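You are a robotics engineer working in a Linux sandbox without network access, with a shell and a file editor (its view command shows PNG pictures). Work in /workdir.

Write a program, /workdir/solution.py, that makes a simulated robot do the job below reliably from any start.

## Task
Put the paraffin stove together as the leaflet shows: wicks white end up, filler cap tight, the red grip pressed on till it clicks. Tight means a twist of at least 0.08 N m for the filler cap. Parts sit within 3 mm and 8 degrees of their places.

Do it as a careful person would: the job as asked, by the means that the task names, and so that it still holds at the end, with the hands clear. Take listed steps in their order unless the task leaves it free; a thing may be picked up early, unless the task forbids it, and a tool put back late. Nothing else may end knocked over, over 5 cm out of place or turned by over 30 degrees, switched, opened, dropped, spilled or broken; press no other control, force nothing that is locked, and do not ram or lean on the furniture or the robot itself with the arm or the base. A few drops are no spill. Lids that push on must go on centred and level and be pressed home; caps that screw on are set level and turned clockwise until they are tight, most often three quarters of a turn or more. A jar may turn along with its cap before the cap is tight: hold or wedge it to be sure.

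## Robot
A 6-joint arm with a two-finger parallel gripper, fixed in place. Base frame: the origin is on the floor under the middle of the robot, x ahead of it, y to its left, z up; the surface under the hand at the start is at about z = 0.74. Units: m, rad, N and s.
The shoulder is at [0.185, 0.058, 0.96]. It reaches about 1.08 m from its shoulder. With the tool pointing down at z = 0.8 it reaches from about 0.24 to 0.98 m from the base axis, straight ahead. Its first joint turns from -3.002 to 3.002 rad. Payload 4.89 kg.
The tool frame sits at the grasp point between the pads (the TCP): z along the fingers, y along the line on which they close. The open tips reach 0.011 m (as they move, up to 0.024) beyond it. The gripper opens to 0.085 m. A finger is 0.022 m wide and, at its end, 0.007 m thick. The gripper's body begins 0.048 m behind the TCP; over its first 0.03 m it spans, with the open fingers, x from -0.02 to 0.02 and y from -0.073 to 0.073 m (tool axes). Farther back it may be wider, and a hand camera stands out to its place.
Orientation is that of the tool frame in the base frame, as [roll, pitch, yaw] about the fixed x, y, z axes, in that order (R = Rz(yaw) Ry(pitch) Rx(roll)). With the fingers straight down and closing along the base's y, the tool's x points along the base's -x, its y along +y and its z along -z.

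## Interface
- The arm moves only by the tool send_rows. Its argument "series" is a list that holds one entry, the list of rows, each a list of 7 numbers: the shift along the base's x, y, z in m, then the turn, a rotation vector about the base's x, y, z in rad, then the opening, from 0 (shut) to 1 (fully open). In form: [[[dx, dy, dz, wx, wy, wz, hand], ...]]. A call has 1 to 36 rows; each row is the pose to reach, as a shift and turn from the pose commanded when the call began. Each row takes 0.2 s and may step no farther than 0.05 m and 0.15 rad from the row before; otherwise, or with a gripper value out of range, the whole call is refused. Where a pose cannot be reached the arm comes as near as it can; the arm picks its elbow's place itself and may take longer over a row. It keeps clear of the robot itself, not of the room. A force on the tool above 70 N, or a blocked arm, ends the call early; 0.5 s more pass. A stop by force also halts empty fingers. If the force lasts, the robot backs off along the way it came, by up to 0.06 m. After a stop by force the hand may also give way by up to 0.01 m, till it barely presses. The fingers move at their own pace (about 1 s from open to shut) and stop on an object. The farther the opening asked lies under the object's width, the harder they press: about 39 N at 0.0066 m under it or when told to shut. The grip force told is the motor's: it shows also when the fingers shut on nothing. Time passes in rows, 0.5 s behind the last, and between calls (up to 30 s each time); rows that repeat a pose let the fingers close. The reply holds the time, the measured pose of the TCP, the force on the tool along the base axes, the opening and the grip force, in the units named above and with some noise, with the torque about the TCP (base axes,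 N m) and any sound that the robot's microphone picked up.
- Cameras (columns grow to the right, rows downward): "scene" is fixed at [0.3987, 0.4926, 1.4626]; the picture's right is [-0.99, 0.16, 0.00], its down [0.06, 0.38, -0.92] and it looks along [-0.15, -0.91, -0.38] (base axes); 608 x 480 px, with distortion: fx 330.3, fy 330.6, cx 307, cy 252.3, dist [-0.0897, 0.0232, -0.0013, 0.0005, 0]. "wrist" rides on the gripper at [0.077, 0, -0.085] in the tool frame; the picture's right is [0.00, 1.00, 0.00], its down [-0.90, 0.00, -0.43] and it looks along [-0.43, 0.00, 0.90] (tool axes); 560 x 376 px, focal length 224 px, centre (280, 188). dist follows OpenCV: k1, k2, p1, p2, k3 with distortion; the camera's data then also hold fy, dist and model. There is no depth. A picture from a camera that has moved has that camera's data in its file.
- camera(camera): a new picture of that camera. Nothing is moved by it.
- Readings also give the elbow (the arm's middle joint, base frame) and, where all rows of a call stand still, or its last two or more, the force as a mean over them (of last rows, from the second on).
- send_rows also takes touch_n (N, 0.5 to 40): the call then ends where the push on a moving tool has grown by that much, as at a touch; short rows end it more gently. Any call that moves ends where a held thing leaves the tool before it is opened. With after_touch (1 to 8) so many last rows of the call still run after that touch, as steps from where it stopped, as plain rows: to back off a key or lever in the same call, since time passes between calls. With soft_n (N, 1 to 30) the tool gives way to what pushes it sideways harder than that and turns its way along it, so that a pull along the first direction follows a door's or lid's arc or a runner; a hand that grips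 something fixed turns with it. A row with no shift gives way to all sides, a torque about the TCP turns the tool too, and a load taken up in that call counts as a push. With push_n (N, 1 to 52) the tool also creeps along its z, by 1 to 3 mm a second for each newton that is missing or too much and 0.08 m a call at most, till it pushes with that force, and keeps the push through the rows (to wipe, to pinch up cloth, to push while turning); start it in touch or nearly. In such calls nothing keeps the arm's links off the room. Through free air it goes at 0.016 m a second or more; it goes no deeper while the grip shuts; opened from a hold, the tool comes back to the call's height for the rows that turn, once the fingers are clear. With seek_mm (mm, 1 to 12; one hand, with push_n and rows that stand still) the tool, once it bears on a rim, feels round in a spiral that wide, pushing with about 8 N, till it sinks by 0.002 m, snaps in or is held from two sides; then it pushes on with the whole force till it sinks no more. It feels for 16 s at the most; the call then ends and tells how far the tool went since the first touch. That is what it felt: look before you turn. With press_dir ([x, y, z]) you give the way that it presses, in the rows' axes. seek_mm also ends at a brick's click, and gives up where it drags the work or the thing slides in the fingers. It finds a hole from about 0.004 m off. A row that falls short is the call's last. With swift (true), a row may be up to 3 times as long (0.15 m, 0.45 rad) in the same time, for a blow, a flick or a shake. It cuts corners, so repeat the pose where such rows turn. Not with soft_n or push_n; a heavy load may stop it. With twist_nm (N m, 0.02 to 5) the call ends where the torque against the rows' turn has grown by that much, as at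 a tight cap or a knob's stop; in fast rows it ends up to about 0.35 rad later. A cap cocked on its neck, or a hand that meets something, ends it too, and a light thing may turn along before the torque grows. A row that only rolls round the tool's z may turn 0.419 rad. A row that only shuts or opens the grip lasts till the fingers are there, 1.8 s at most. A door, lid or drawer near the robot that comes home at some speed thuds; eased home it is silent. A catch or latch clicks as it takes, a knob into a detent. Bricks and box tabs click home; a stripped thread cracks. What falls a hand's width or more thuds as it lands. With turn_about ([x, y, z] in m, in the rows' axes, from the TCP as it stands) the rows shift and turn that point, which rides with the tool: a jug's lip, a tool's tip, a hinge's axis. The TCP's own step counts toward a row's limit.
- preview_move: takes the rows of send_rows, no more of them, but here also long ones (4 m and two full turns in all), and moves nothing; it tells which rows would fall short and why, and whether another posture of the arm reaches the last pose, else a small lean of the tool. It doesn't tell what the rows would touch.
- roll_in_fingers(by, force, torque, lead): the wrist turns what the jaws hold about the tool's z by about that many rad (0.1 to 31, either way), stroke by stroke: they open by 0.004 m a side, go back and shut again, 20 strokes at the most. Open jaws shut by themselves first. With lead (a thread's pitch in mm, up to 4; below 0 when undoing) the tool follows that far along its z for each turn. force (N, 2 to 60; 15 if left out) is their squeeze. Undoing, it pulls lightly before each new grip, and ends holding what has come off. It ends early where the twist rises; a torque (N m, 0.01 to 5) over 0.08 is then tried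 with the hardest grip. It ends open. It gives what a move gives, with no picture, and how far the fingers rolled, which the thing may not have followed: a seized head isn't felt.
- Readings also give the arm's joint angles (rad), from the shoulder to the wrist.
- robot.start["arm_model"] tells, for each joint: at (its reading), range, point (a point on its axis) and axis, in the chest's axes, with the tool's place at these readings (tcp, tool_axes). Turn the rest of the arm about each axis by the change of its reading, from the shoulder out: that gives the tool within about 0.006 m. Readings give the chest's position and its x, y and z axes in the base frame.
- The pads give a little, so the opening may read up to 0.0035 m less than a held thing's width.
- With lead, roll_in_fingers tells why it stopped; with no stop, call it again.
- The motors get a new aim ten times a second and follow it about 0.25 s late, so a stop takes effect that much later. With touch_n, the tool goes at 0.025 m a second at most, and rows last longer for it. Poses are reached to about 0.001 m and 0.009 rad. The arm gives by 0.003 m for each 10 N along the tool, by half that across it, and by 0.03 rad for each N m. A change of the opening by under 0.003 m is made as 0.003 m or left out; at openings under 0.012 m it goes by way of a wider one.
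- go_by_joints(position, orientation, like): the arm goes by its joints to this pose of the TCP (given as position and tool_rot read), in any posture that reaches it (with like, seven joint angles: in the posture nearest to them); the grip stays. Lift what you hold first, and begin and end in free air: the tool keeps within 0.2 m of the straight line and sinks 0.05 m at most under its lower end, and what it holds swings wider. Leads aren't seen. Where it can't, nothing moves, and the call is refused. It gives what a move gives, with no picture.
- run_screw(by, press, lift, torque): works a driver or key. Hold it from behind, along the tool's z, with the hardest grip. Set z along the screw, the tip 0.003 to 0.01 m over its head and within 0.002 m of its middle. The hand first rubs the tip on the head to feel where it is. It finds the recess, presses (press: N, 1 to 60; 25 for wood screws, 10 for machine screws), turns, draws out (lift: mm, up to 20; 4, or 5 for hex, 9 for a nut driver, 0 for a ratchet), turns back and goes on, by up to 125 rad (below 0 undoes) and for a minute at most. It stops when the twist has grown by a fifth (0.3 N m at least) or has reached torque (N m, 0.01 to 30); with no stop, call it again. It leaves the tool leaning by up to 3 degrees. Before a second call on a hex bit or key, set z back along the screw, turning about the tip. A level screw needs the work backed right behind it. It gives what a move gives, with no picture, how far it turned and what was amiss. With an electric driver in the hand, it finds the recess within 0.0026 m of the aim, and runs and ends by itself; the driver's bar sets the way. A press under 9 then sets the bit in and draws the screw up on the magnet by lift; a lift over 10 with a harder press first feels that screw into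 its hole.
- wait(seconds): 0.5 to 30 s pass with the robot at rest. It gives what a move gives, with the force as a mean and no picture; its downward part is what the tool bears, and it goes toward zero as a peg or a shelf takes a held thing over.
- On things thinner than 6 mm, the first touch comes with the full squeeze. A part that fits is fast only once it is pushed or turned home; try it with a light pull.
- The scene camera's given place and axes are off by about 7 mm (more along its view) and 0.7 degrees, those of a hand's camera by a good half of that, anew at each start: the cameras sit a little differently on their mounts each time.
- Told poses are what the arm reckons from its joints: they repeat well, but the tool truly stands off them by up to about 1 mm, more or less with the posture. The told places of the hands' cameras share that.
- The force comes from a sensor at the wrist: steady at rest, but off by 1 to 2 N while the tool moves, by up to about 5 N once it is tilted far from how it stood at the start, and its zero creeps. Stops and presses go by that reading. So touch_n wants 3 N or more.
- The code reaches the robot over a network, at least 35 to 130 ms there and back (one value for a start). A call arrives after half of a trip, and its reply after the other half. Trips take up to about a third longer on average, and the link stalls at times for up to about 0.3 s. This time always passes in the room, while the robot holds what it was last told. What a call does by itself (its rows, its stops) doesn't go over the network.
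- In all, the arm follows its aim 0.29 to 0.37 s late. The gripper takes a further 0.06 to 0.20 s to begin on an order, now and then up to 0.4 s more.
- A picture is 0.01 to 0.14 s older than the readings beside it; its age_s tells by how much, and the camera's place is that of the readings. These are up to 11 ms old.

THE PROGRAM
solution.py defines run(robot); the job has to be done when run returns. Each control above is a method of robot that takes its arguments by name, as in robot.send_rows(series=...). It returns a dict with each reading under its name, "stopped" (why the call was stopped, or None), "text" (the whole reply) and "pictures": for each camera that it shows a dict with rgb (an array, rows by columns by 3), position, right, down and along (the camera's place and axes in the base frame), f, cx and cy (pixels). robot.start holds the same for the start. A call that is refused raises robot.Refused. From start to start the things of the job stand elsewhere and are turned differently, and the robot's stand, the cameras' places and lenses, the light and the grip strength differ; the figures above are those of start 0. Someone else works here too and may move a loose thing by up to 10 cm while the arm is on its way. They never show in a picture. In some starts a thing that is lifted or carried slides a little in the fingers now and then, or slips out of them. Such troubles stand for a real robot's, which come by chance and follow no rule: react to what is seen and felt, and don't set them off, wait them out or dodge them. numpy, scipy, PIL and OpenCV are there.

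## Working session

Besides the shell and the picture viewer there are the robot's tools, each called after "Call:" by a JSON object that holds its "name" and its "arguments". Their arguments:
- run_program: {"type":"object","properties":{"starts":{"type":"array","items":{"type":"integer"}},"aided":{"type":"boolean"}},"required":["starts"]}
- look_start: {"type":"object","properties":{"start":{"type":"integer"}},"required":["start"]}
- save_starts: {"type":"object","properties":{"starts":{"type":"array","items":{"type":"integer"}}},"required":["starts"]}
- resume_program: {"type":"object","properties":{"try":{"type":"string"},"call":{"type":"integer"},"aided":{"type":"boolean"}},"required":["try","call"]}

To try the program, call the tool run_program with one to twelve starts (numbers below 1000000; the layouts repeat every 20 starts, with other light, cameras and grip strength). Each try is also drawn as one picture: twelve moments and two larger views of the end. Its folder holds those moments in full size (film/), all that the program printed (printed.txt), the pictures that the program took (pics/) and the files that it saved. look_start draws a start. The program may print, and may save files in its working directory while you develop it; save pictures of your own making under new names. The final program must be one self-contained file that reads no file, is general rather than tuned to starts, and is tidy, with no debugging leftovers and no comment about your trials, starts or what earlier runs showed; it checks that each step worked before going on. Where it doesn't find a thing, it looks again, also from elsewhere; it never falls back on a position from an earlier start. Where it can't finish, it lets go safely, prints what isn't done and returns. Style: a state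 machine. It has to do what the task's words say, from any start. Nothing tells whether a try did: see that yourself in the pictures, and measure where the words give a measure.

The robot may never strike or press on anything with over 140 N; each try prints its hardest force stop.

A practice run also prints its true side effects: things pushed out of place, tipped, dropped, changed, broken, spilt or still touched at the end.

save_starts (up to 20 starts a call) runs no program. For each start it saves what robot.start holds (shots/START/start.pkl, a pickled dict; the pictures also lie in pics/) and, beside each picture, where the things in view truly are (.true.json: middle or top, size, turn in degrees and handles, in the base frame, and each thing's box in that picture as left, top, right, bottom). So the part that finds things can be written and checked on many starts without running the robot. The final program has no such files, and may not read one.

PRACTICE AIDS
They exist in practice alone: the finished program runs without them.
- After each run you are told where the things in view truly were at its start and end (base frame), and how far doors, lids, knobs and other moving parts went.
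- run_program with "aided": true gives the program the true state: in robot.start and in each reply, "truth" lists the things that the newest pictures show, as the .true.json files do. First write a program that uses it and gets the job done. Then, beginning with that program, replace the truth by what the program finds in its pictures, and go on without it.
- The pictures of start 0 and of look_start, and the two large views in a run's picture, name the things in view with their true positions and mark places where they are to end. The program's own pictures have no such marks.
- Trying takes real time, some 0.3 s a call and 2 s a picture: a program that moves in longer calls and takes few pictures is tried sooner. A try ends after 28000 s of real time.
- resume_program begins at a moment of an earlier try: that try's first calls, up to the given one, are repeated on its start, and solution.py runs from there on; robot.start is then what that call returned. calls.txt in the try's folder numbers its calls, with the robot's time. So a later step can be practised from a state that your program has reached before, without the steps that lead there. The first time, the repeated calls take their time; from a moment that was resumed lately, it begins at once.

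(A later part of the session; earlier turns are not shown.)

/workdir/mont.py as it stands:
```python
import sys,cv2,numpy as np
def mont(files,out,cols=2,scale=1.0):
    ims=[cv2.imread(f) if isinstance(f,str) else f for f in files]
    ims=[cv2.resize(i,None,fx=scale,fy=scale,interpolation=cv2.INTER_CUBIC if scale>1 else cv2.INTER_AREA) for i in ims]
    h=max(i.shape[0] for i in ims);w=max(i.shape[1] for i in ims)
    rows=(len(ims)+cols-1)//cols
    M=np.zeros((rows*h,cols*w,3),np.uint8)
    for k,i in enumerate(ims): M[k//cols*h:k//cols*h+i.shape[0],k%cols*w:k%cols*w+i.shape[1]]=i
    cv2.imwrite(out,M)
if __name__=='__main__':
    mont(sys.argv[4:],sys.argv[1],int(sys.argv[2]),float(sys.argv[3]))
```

View /workdir/runs/002_start1/pics/000_scene.png

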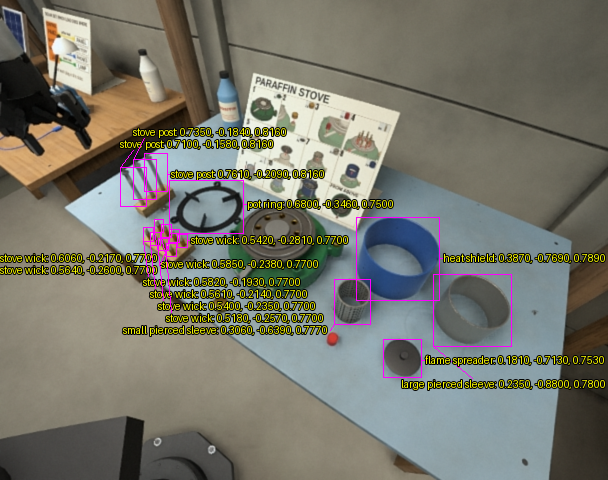

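```bash
cd /workdir; cat > geo.py <<'E'
import numpy as np,cv2,pickle,json
np.set_printoptions(precision=4,suppress=True,linewidth=200)
def ray(p,uv):
    uv=np.asarray(uv,float).reshape(-1,2)
    K=np.array([[p['f'],0,p['cx']],[0,p.get('fy',p['f']),p['cy']],[0,0,1]])
    d=np.asarray(p.get('dist',np.zeros(5)),float)
    n=cv2.undistortPoints(uv.reshape(-1,1,2),K,d).reshape(-1,2)
    return n[:,:1]*np.array(p['right'])+n[:,1:]*np.array(p['down'])+np.array(p['along'])
def onz(p,uv,z):
    r=ray(p,uv);o=np.array(p['position'])
    return o+r*((z-o[2])/r[:,2:])
def uv(P):
    P=np.asarray(P);return np.stack([(P[...,0]+P[...,1])/2**.5,(P[...,0]-P[...,1])/2**.5],-1)
E
python3 -c "
from geo import *
d=pickle.load(open('shots/1/start.pkl','rb'));p=d['pictures']['scene']
P=onz(p,[(235,172),(380,230)],.745);print(P,uv(P))
for z in (.9,.95,1.0,1.05):
  P=onz(p,[(253,74),(399,111)],z);print(z,uv(P))
P=onz(p,[(277,228)],.83);print(P,uv(P))
for s in range(20):
    t=json.load(open(f'shots/{s}/pics/000_scene.true.json'))['things']
    seen={}
    for x in t: seen.setdefault(x['name'],[]).append(x['centre'])
    o=uv(np.mean(seen['stove wick'],0))
    print(s,o.round(3),' | '.join(f\"{k.split()[0][:3]}{k.split()[-1][:4]} {(uv(np.mean(v,0))-o).round(3)}\" for k,v in seen.items()))
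"

```

```text
[[ 0.8431 -0.4245  0.745 ]
 [ 0.5129 -0.79    0.745 ]] [[ 0.2959  0.8963]
 [-0.1959  0.9213]]
0.9 [[ 0.4861  1.2378]
 [-0.0759  1.257 ]]
0.95 [[ 0.3856  1.1319]
 [-0.1059  1.1486]]
1.0 [[ 0.2851  1.026 ]
 [-0.1359  1.0403]]
1.05 [[ 0.1846  0.9201]
 [-0.166   0.932 ]]
[[ 0.4938 -0.5211  0.83  ]] [[-0.0193  0.7177]]
0 [0.28  0.565] stowick [0. 0.] | smaslee [-0.484  0.09 ] | larslee [-0.718  0.197] | heashie [-0.52   0.276] | flaspre [-0.705  0.071] | stopost [0.16  0.085] | potring [0.009 0.223]
1 [0.23  0.565] stowick [0. 0.] | smaslee [-0.466  0.103] | larslee [-0.686  0.223] | heashie [-0.5    0.252] | flaspre [-0.606  0.067] | stopost [0.16  0.085] | potring [0.006 0.16 ]
2 [0.33  0.565] stowick [0. 0.] | smaslee [-0.462  0.049] | larslee [-0.753  0.115] | heashie [-0.529  0.286] | flaspre [-0.572  0.121] | stopost [0.16  0.085] | potring [0.    0.252]
3 [0.43  0.565] stowick [0. 0.] | smaslee [-0.475  0.062] | larslee [-0.741  0.156] | heashie [-0.52   0.209] | flaspre [-0.581 -0.005] | stopost [0.16  0.085] | potring [0.023 0.218]
4 [0.38  0.515] stowick [0. 0.] | smaslee [-0.456  0.091] | larslee [-0.678  0.23 ] | heashie [-0.502  0.261] | flaspre [-0.534 -0.024] | stopost [0.16  0.085] | potring [0.016 0.277]
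5 [0.23  0.715] stowick [0. 0.] | smaslee [-0.46  0.1 ] | larslee [-0.69   0.195] | heashie [-0.509  0.254] | flaspre [-0.639  0.043] | stopost [0.16  0.085] | potring [0.009 0.228]
6 [0.43  0.665] stowick [0. 0.] | smaslee [-0.452  0.058] | larslee [-0.733  0.136] | heashie [-0.503  0.24 ] | flaspre [-0.611  0.014] | stopost [0.16  0.085] | potring [0.012 0.152]
7 [0.28  0.615] stowick [0. 0.] | smaslee [-0.48   0.154] | larslee [-0.706  0.06 ] | heashie [-0.587  0.348] | flaspre [-0.571  0.015] | stopost [0.16  0.085] | potring [0.018 0.18 ]
8 [0.28  0.665] stowick [0. 0.] | smaslee [-0.686  0.022] | larslee [-0.742  0.239] | heashie [-0.496  0.255] | flaspre [-0.538  0.019] | stopost [0.16  0.085] | potring [0.025 0.21 ]
9 [0.28  0.565] stowick [0. 0.] | smaslee [-0.479  0.104] | larslee [-0.689  0.202] | heashie [-0.491  0.252] | flaspre [-0.486 -0.019] | stopost [0.16  0.085] | potring [-0.003  0.199]
10 [0.38  0.565] stowick [0. 0.] | smaslee [-0.28   0.318] | larslee [-0.689  0.069] | heashie [-0.51   0.247] | flaspre [-0.5   -0.031] | stopost [0.16  0.085] | potring [0.005 0.265]
11 [0.43  0.615] stowick [0. 0.] | smaslee [-0.454  0.154] | larslee [-0.753  0.069] | heashie [-0.531  0.33 ] | flaspre [-0.49   0.042] | stopost [0.16  0.085] | potring [0.004 0.222]
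12 [0.43  0.665] stowick [0. 0.] | smaslee [-0.44  -0.021] | larslee [-0.72   0.148] | heashie [-0.495  0.247] | flaspre [-0.556  0.038] | stopost [0.16  0.085] | potring [0.006 0.242]
13 [0.28  0.665] stowick [0. 0.] | smaslee [-0.439  0.088] | larslee [-0.725  0.087] | heashie [-0.508  0.252] | flaspre [-0.554 -0.005] | stopost [0.16  0.085] | potring [0.001 0.205]
14 [0.23  0.615] stowick [0. 0.] | smaslee [-0.437  0.043] | larslee [-0.721  0.234] | heashie [-0.518  0.252] | flaspre [-0.564  0.011] | stopost [0.16  0.085] | potring [0.013 0.267]
15 [0.38  0.565] stowick [0. 0.] | smaslee [-0.457  0.133] | larslee [-0.711  0.183] | heashie [-0.511  0.322] | flaspre [-0.626  0.027] | stopost [0.16  0.085] | potring [-0.001  0.169]
16 [0.38  0.615] stowick [0. 0.] | smaslee [-0.445  0.092] | larslee [-0.704  0.156] | heashie [-0.531  0.281] | flaspre [-0.556  0.103] | stopost [0.16  0.085] | potring [0.008 0.234]
17 [0.23  0.565] stowick [0. 0.] | smaslee [-0.454  0.041] | larslee [-0.717  0.262] | heashie [-0.507  0.257] | flaspre [-0.601  0.013] | stopost [0.16  0.085] | potring [0.017 0.233]
18 [0.33  0.665] stowick [0. 0.] | smaslee [-0.448  0.157] | larslee [-0.724  0.037] | heashie [-0.615  0.283] | flaspre [-0.567  0.087] | stopost [0.16  0.085] | potring [0.014 0.278]
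19 [0.23  0.615] stowick [0. 0.] | smaslee [-0.447  0.138] | larslee [-0.684  0.081] | heashie [-0.573  0.304] | flaspre [-0.499  0.04 ] | stopost [0.16  0.085] | potring [-0.002  0.185]
```

```bash
cd /workdir; cat > xlib.py <<'E'
import numpy as np, cv2, pickle
from scipy.spatial.transform import Rotation as Rot
np.set_printoptions(precision=4,suppress=True,linewidth=200)
TB=Rot.from_euler('z',-45,degrees=True).as_matrix()   # table -> base
def W(X,Y,Z): return TB@np.array([X,Y,Z],float)
def down(yaw,pitch=0.0):
    """yaw (deg, base): heading in which the camera looks; pitch: tool z leans toward that heading"""
    return Rot.from_euler('z',yaw,degrees=True).as_matrix()@Rot.from_euler('y',-pitch,degrees=True).as_matrix()@np.diag([-1.,1,-1])
class Arm:
    def __init__(s,robot):
        s.r=robot;s.last=robot.start
        s.p=np.array(robot.start['position']);s.R=Rot.from_euler('xyz',robot.start['tool_rot']).as_matrix();s.g=min(1,robot.start['finger_gap']/0.085);s.n=0;s.pics=[]
    def sync(s):
        s.p=np.array(s.last['position']);s.R=Rot.from_euler('xyz',s.last['tool_rot']).as_matrix()
    def go(s,p=None,R=None,g=None,step=0.04,astep=0.13,hold=0,verbose=False,**kw):
        p=s.p if p is None else np.array(p,float);R=s.R if R is None else R
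        if g is not None: s.g=g
        d=p-s.p;w=Rot.from_matrix(R@s.R.T).as_rotvec()
        n=max(1,int(np.ceil(max(np.linalg.norm(d)/step,np.linalg.norm(w)/astep))))
        k=0
        while k<n:
            m=min(36-hold,n-k)
            rows=[[*(d*(i+1)/n),*(w*(i+1)/n),s.g] for i in range(m)]
            if k+m==n: rows+=[rows[-1]]*hold
            s.last=s.r.send_rows(series=[[[float(x) for x in r] for r in rows]],**kw)
            s.p=s.p+d*m/n;s.R=Rot.from_rotvec(w*m/n).as_matrix()@s.R
            k+=m
            if s.last['stopped']:
                print('STOP',s.last['stopped']);s.sync();break
        if verbose: print(s.last['text'])
        return s.last
    def pic(s,cam='wrist'):
        r=s.r.camera(camera=cam);p=r['pictures'][cam];p=dict(p);p['reading']={k:v for k,v in r.items() if k!='pictures'};s.pics.append(p);return p
    def look(s,target,dist,yaw,pitch):
        R=down(yaw,pitch);al=R@np.array([-.431,0,.902])
        c=np.array(target)-al*dist
        s.go(c-R@np.array([.077,0,-.085]),R,hold=2)
        return s.pic()
    def save(s): pickle.dump(s.pics,open('pics.pkl','wb'))
E
cat > x1.py <<'E'
def run(robot):
    a=Arm(robot)
    a.go(W(.62,.08,1.05),down(-45),verbose=True)
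    print(a.last.keys())
    a.look(W(.965,.05,.87),.33,-45,35)
    for z,v in((.93,.995),(.81,.935)):
        for u in ((.21,.10,-.01,-.12) if z>.9 else (-.12,-.01,.10,.21)):
            a.look(W(v,u,z),.18,-45,35 if z>.9 else 20)
            print(a.last['position'],a.p,a.last['contact_force'])
    a.go(W(.62,.08,1.05),down(-45),verbose=True)
    a.save()
E
cat xlib.py x1.py > solution.py
```

```text
(no output)
```

Call:
{"name": "run_program", "arguments": {"starts": [1], "aided": true}}

```text
start 1: the program ran to its end; ended at 23 s after 20 calls; force stops 0; side effects: none; picture: runs/003_start1/film.png
truly, at the start (base frame, m): stove wick middle [0.606, -0.217, 0.77], turned -135.0 degrees; stove wick middle [0.585, -0.238, 0.77], turned -135.0 degrees; stove wick middle [0.564, -0.26, 0.77], turned -135.0 degrees; stove wick middle [0.542, -0.281, 0.77], turned -135.0 degrees; stove wick middle [0.582, -0.193, 0.77], turned -135.0 degrees; stove wick middle [0.561, -0.214, 0.77], turned -135.0 degrees; stove wick middle [0.54, -0.235, 0.77], turned -135.0 degrees; stove wick middle [0.518, -0.257, 0.77], turned -135.0 degrees; small pierced sleeve middle [0.306, -0.639, 0.777], turned -137.0 degrees; large pierced sleeve middle [0.235, -0.88, 0.78], turned 33.0 degrees; heat shield middle [0.387, -0.769, 0.789], turned -140.0 degrees; flame spreader middle [0.181, -0.713, 0.753], turned 12.0 degrees; stove post middle [0.71, -0.158, 0.816], turned -135.0 degrees; stove post middle [0.735, -0.184, 0.816], turned -135.0 degrees; stove post middle [0.761, -0.209, 0.816], turned -135.0 degrees; pot ring middle [0.68, -0.346, 0.75], turned 138.0 degrees
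truly, at the end (base frame, m): stove wick middle [0.606, -0.217, 0.77], turned -135.0 degrees; stove wick middle [0.585, -0.238, 0.77], turned -135.0 degrees; stove wick middle [0.564, -0.26, 0.77], turned -135.0 degrees; stove wick middle [0.542, -0.281, 0.77], turned -135.0 degrees; stove wick middle [0.582, -0.193, 0.77], turned -135.0 degrees; stove wick middle [0.561, -0.214, 0.77], turned -135.0 degrees; stove wick middle [0.54, -0.235, 0.77], turned -135.0 degrees; stove wick middle [0.518, -0.257, 0.77], turned -135.0 degrees; small pierced sleeve middle [0.306, -0.639, 0.777], turned -137.0 degrees; large pierced sleeve middle [0.235, -0.88, 0.78], turned 33.0 degrees; heat shield middle [0.387, -0.769, 0.789], turned -140.0 degrees; flame spreader middle [0.181, -0.713, 0.753], turned 12.0 degrees; stove post middle [0.71, -0.158, 0.816], turned -135.0 degrees; stove post middle [0.735, -0.184, 0.816], turned -135.0 degrees; stove post middle [0.761, -0.209, 0.816], turned -135.0 degrees; pot ring middle [0.68, -0.346, 0.75], turned 138.0 degrees
time_s: 2.4
position: [0.4949, -0.3814, 1.0499]
tool_rot: [3.136, 0.0, 2.356]
contact_force: [-0.3, 0.9, -0.5]
moment: [-0.13, -0.03, 0.0]
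finger_gap: 0.085
grasp_force: 0.1
joint angles: [-0.956, 0.188, 0.0, 1.602, 1.791, 1.566, -0.171]
elbow: [0.1121, -0.0609, 1.377]
joints allow a turn about the tool's z of: [3.142, -2.793]
chest position: [-0.0, 0.0, 0.96]
chest axes: [[1.0, -0.0001, 0.0], [0.0001, 1.0, 0.0], [0.0, 0.0, 1.0]]
dict_keys(['stopped', 'text', 'time_s', 'position', 'tool_rot', 'contact_force', 'moment', 'finger_gap', 'grasp_force', 'joint angles', 'elbow', "joints allow a turn about the tool's z of", 'chest position', 'chest axes', 'truth', 'pictures'])
[0.8202, -0.5227, 0.9933] [ 0.8204 -0.5234  0.993 ] [0.3, 0.7, -0.8]
[0.742, -0.6013, 0.9931] [ 0.7426 -0.6011  0.993 ] [0.5, 2.2, 0.2]
[0.665, -0.6788, 0.9926] [ 0.6648 -0.6789  0.993 ] [1.0, 1.7, 0.1]
[0.5868, -0.7569, 0.9927] [ 0.587  -0.7567  0.993 ] [0.7, 1.7, 0.1]
[0.5578, -0.7265, 0.8828] [ 0.5572 -0.7269  0.8825] [0.3, 1.0, 0.2]
[0.6347, -0.6491, 0.8828] [ 0.635  -0.6491  0.8825] [-0.2, 1.2, 0.0]
[0.7132, -0.5708, 0.8827] [ 0.7128 -0.5713  0.8825] [-0.2, 0.9, -0.3]
[0.7903, -0.4933, 0.8823] [ 0.7905 -0.4936  0.8825] [0.2, 0.5, -0.4]
time_s: 22.5
position: [0.495, -0.3815, 1.0498]
tool_rot: [-3.14, 0.007, 2.359]
contact_force: [0.6, 1.2, -0.3]
moment: [-0.16, 0.09, -0.01]
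finger_gap: 0.085
grasp_force: 0.1
joint angles: [-0.953, 0.187, 0.0, 1.606, 1.801, 1.571, -0.171]
elbow: [0.111, -0.0599, 1.3779]
joints allow a turn about the tool's z of: [3.142, -2.793]
chest position: [-0.0001, 0.0002, 0.96]
chest axes: [[1.0, 0.0, 0.0001], [0.0, 1.0, -0.0001], [-0.0001, 0.0001, 1.0]]
```

```bash
cd /workdir; ls runs/003_start1 runs/003_start1/pics; cat runs/003_start1/calls.txt | head -5; cat > pk.py <<'E'
import pickle,sys,cv2
from mont import mont
def load(run): return pickle.load(open(f'runs/{run}/pics.pkl','rb'))
def bgr(p): return cv2.cvtColor(p['rgb'],cv2.COLOR_RGB2BGR)
E
python3 -c "
from pk import *
P=load('003_start1')
mont([bgr(P[0])],'v/a.png',1,2.5)
mont([bgr(p)[:300] for p in P[1:5]],'v/b.png',2,1.7)
mont([bgr(p)[:300] for p in P[5:9]],'v/c.png',2,1.7)
"
```

```text
runs/003_start1:
calls.txt
film
film.png
pics
pics.pkl
printed.txt
solution.py

runs/003_start1/pics:
000_scene.json
000_scene.png
000_wrist.json
000_wrist.png
003_wrist.json
003_wrist.png
006_wrist.json
006_wrist.png
008_wrist.json
008_wrist.png
010_wrist.json
010_wrist.png
013_wrist.json
013_wrist.png
015_wrist.json
015_wrist.png
017_wrist.json
017_wrist.png
020_wrist.json
020_wrist.png
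022_wrist.json
022_wrist.png
1 2.4 s send_rows
2 4.5 s send_rows
3 4.6 s camera
4 6.9 s send_rows
5 7.0 s camera
```

View /workdir/v/a.png

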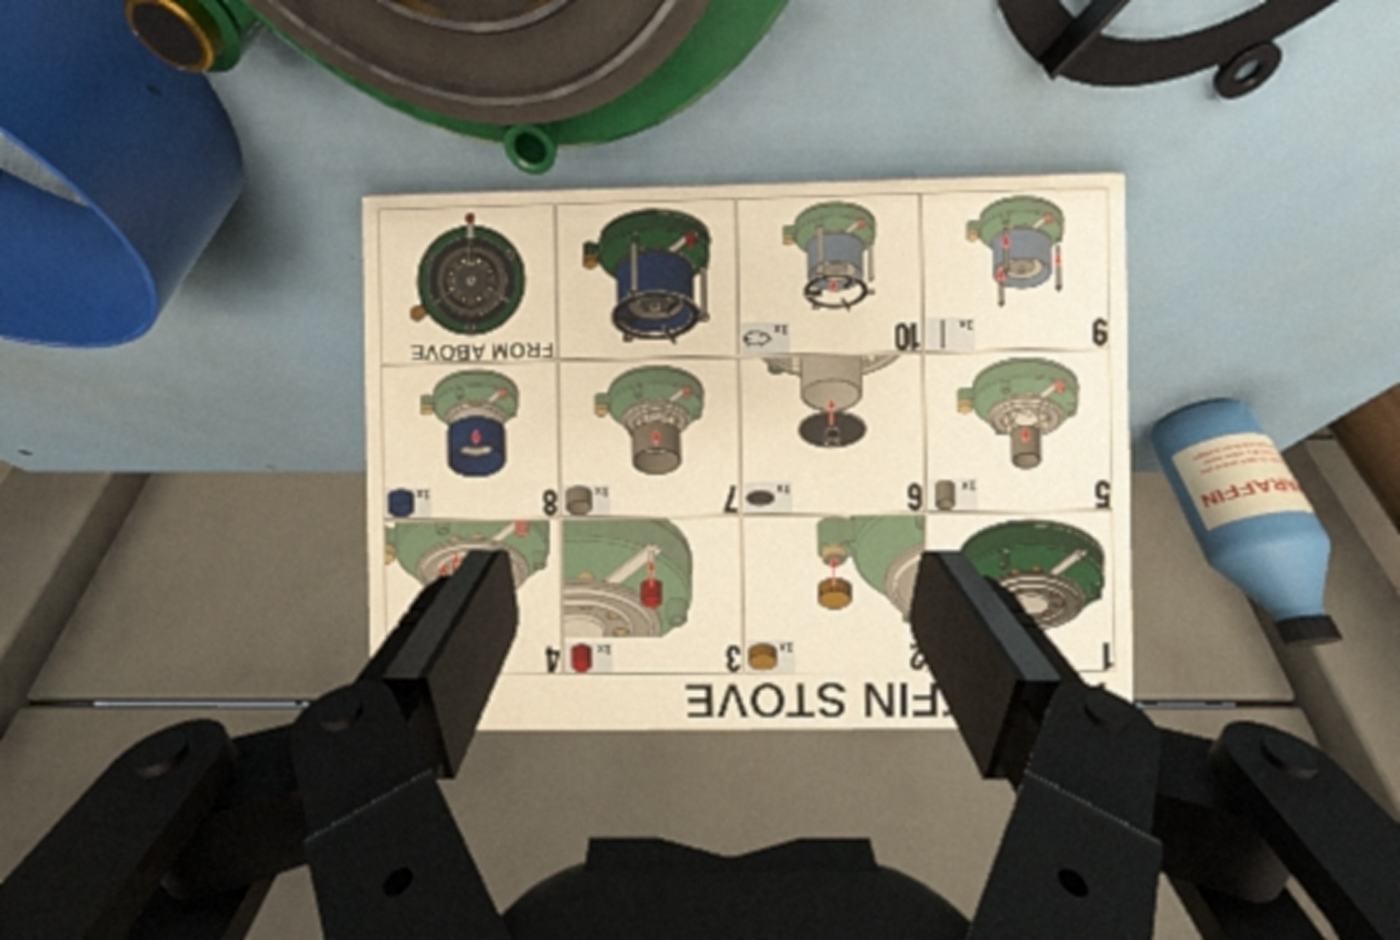

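View /workdir/v/b.png

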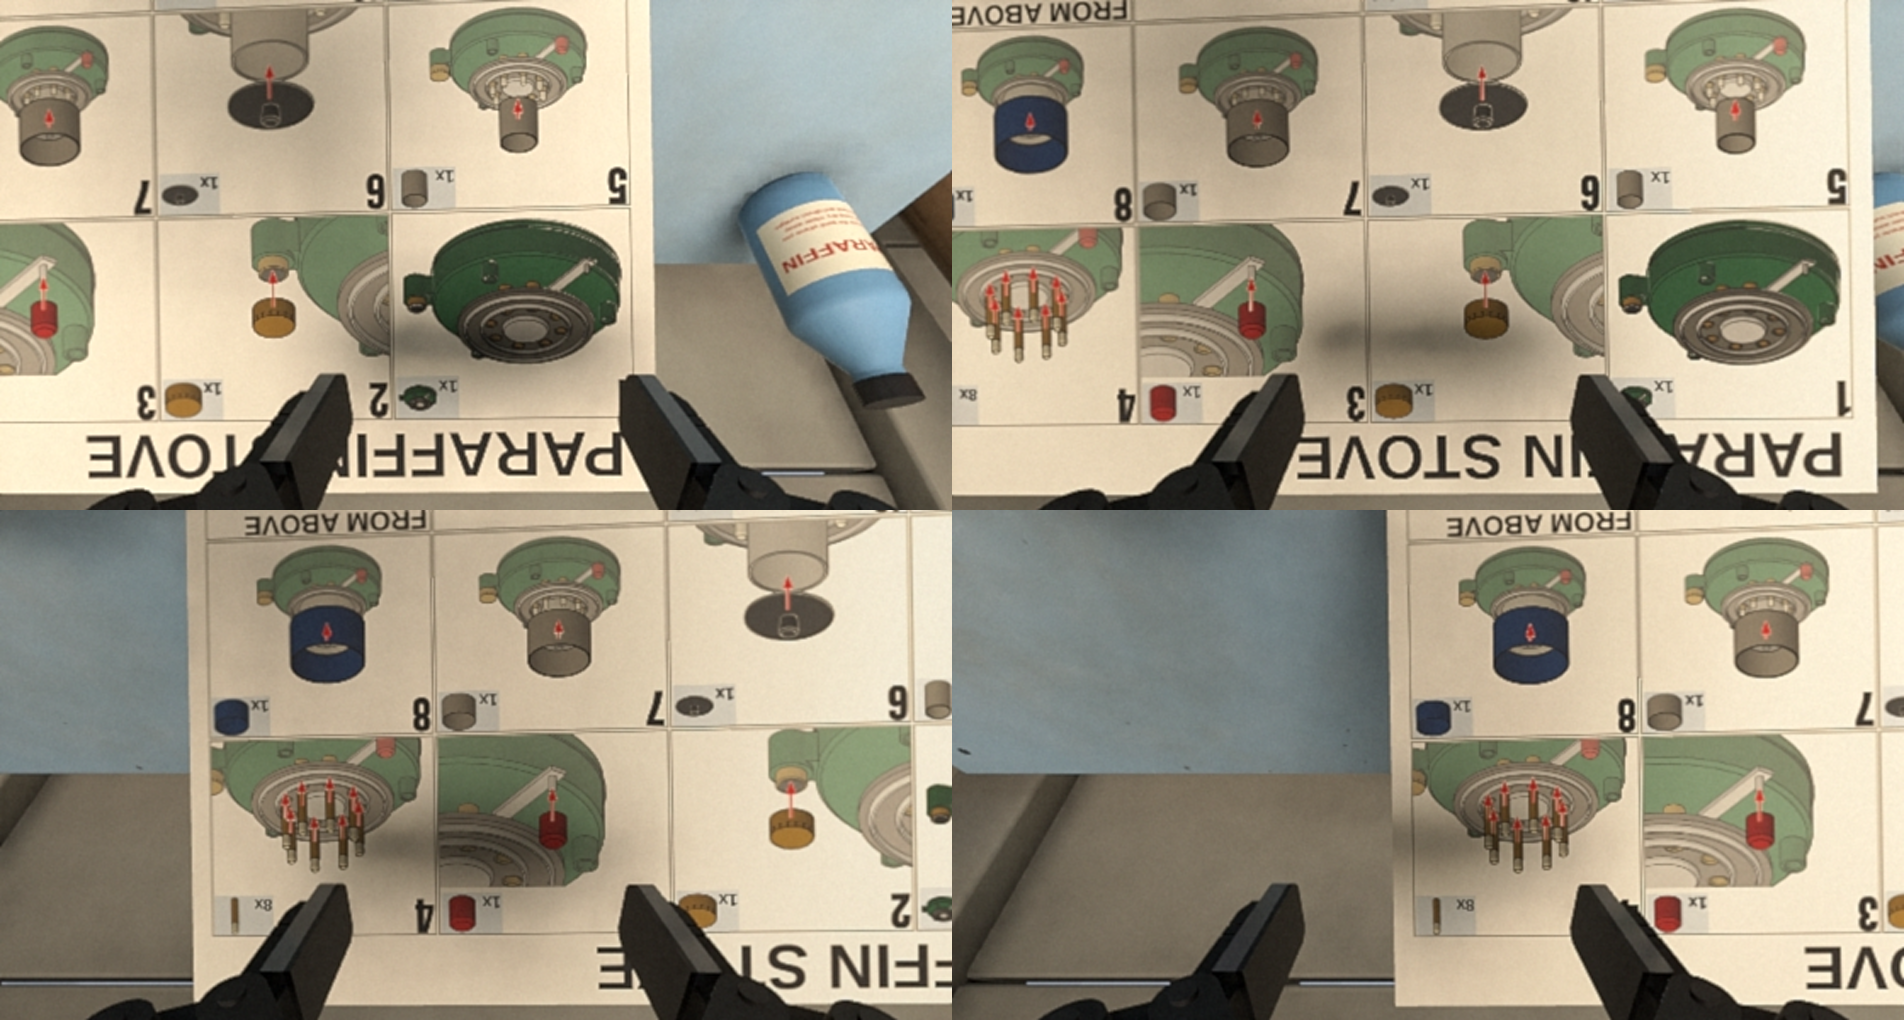

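View /workdir/v/c.png

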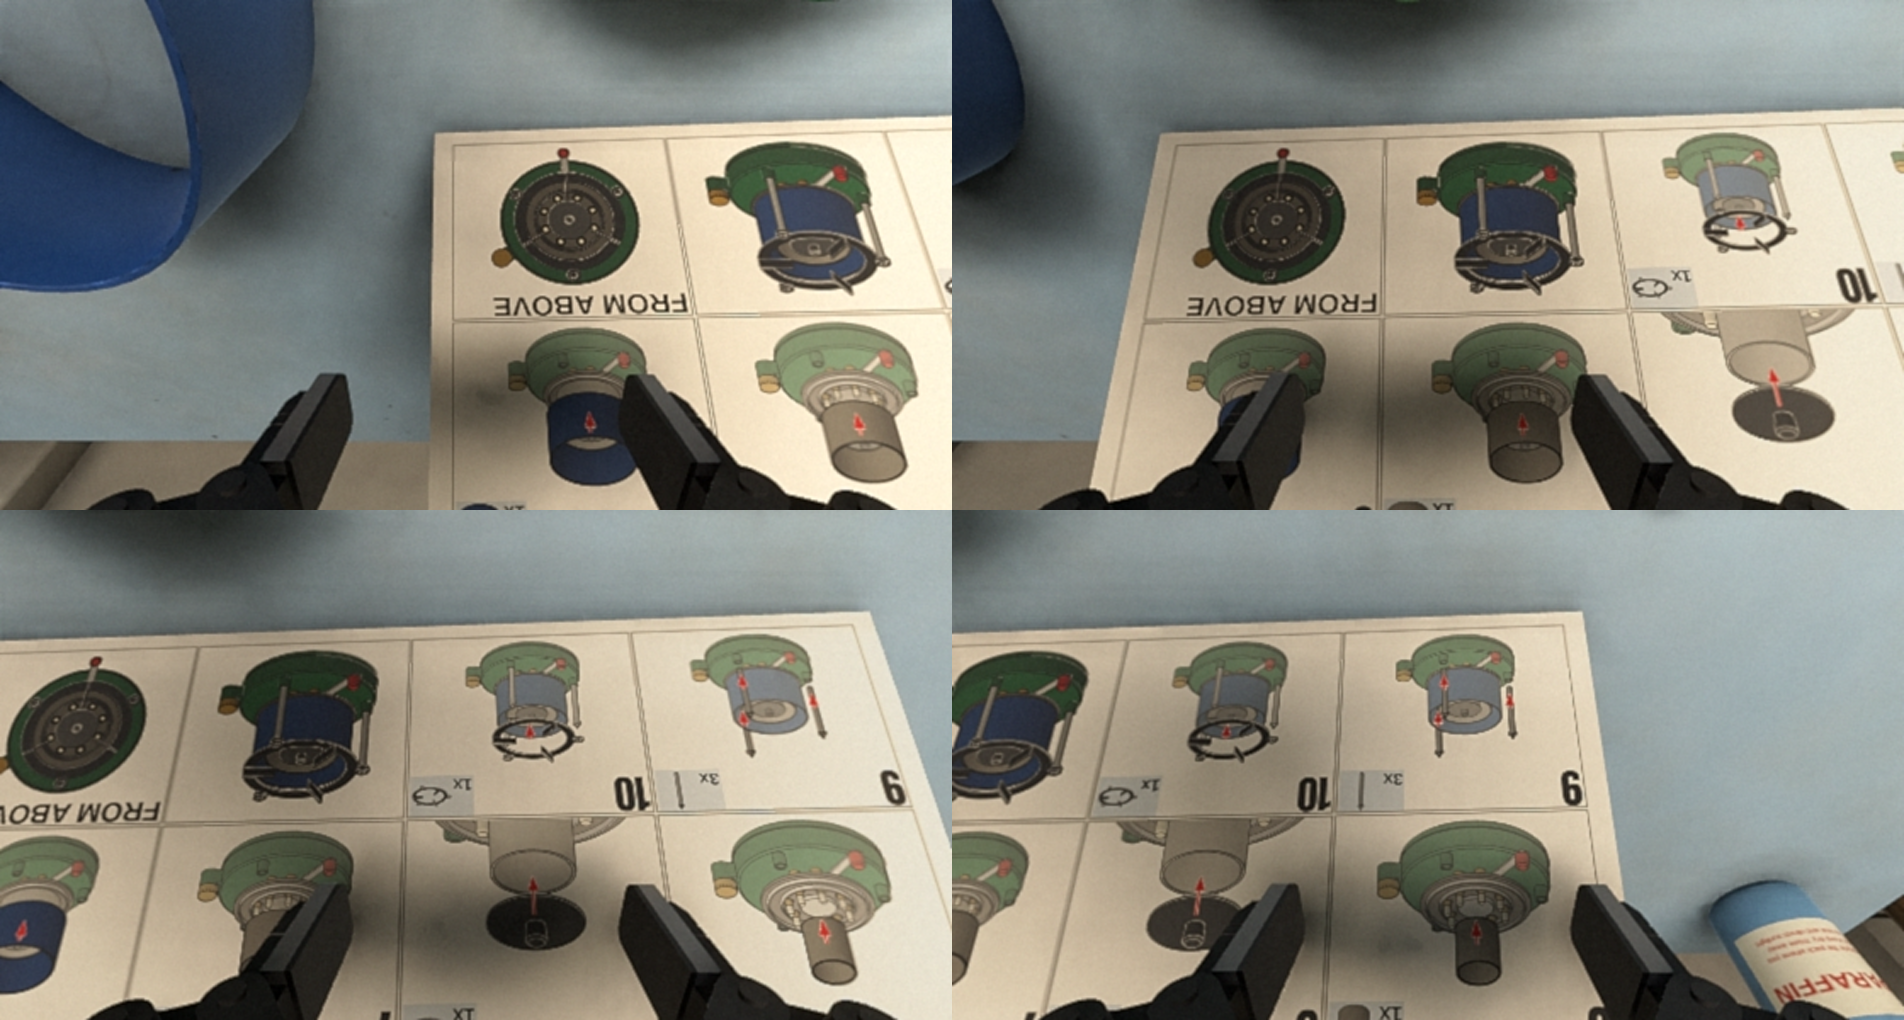

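```bash
cd /workdir; cat > x2.py <<'E'
def run(robot):
    a=Arm(robot)
    a.go(W(.62,.08,1.05),down(-45))
    c=W(.7177,-.0193,.83)
    # stove
    a.look(c+W(-.03,0,0),.25,-45,-25)
    a.look(c+W(-.02,0,0),.16,-45,-25)
    a.look(c,.22,-45,0)
    a.look(c+W(-.03,0,-.01),.24,-45,30)
    a.look(c+W(-.1,0,-.01),.17,-45,45)
    a.look(c,.28,-45,10)
    a.look(c,.24,30,20)
    a.look(c,.28,-45,0)
    a.look(c,.24,-120,20)
    a.look(c,.30,-45,0)
    # wicks, posts, ring
    a.look(W(.565,.23,.78),.17,-45,-25)
    a.look(W(.565,.23,.78),.17,-45,40)
    a.look(W(.565,.3,.85),.25,-45,20)
    a.look(W(.65,.39,.86),.2,-45,-25)
    a.look(W(.65,.39,.84),.22,-100,30)
    a.look(W(.65,.39,.9),.25,-70,0)
    a.look(W(.71,.236,.75),.25,-45,-25)
    a.look(W(.725,.236,.75),.25,-45,25)
    a.go(W(.62,.08,1.05),down(-45))
    a.look(W(.668,-.236,.79),.2,-45,20)
    a.look(W(.632,-.376,.755),.16,-45,30)
    a.look(W(.75,-.37,.79),.3,-45,0)
    a.go(W(.62,.08,1.05),down(-45),verbose=True)
    a.save()
E
cat xlib.py x2.py > solution.py
```

```text
(no output)
```

Call:
{"name": "run_program", "arguments": {"starts": [1], "aided": true}}

```text
start 1: the program ran to its end; ended at 63 s after 45 calls; force stops 0; side effects: none; picture: runs/004_start1/film.png
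truly, at the start (base frame, m): stove wick middle [0.606, -0.217, 0.77], turned -135.0 degrees; stove wick middle [0.585, -0.238, 0.77], turned -135.0 degrees; stove wick middle [0.564, -0.26, 0.77], turned -135.0 degrees; stove wick middle [0.542, -0.281, 0.77], turned -135.0 degrees; stove wick middle [0.582, -0.193, 0.77], turned -135.0 degrees; stove wick middle [0.561, -0.214, 0.77], turned -135.0 degrees; stove wick middle [0.54, -0.235, 0.77], turned -135.0 degrees; stove wick middle [0.518, -0.257, 0.77], turned -135.0 degrees; small pierced sleeve middle [0.306, -0.639, 0.777], turned -137.0 degrees; large pierced sleeve middle [0.235, -0.88, 0.78], turned 33.0 degrees; heat shield middle [0.387, -0.769, 0.789], turned -140.0 degrees; flame spreader middle [0.181, -0.713, 0.753], turned 12.0 degrees; stove post middle [0.71, -0.158, 0.816], turned -135.0 degrees; stove post middle [0.735, -0.184, 0.816], turned -135.0 degrees; stove post middle [0.761, -0.209, 0.816], turned -135.0 degrees; pot ring middle [0.68, -0.346, 0.75], turned 138.0 degrees
truly, at the end (base frame, m): stove wick middle [0.606, -0.217, 0.77], turned -135.0 degrees; stove wick middle [0.585, -0.238, 0.77], turned -135.0 degrees; stove wick middle [0.564, -0.26, 0.77], turned -135.0 degrees; stove wick middle [0.542, -0.281, 0.77], turned -135.0 degrees; stove wick middle [0.582, -0.193, 0.77], turned -135.0 degrees; stove wick middle [0.561, -0.214, 0.77], turned -135.0 degrees; stove wick middle [0.54, -0.235, 0.77], turned -135.0 degrees; stove wick middle [0.518, -0.257, 0.77], turned -135.0 degrees; small pierced sleeve middle [0.306, -0.639, 0.777], turned -137.0 degrees; large pierced sleeve middle [0.235, -0.88, 0.78], turned 33.0 degrees; heat shield middle [0.387, -0.769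, 0.789], turned -140.0 degrees; flame spreader middle [0.181, -0.713, 0.753], turned 12.0 degrees; stove post middle [0.71, -0.158, 0.816], turned -135.0 degrees; stove post middle [0.735, -0.184, 0.816], turned -135.0 degrees; stove post middle [0.761, -0.209, 0.816], turned -135.0 degrees; pot ring middle [0.68, -0.346, 0.75], turned 138.0 degrees
time_s: 63.3
position: [0.4948, -0.3817, 1.0496]
tool_rot: [-3.141, 0.002, 2.356]
contact_force: [-0.4, 0.9, 0.2]
moment: [-0.12, -0.06, 0.0]
finger_gap: 0.085
grasp_force: 0.0
joint angles: [-0.955, 0.188, 0.0, 1.602, 1.792, 1.571, -0.169]
elbow: [0.112, -0.0609, 1.377]
joints allow a turn about the tool's z of: [3.142, -2.793]
chest position: [-0.0, 0.0002, 0.96]
chest axes: [[1.0, 0.0001, 0.0], [-0.0001, 1.0, 0.0], [0.0, 0.0, 1.0]]
```

```bash
cd /workdir; python3 -c "
from pk import *
P=load('004_start1')
mont([bgr(P[i])[:330] for i in (0,1,3,4)],'v/a.png',2,1.7)
mont([bgr(P[i])[:330] for i in (6,8,10,11)],'v/b.png',2,1.7)
mont([bgr(P[i])[:330] for i in (13,14,16,17)],'v/c.png',2,1.7)
mont([bgr(P[i])[:330] for i in (18,19,20,2)],'v/d.png',2,1.7)
"
```

```text
(no output)
```

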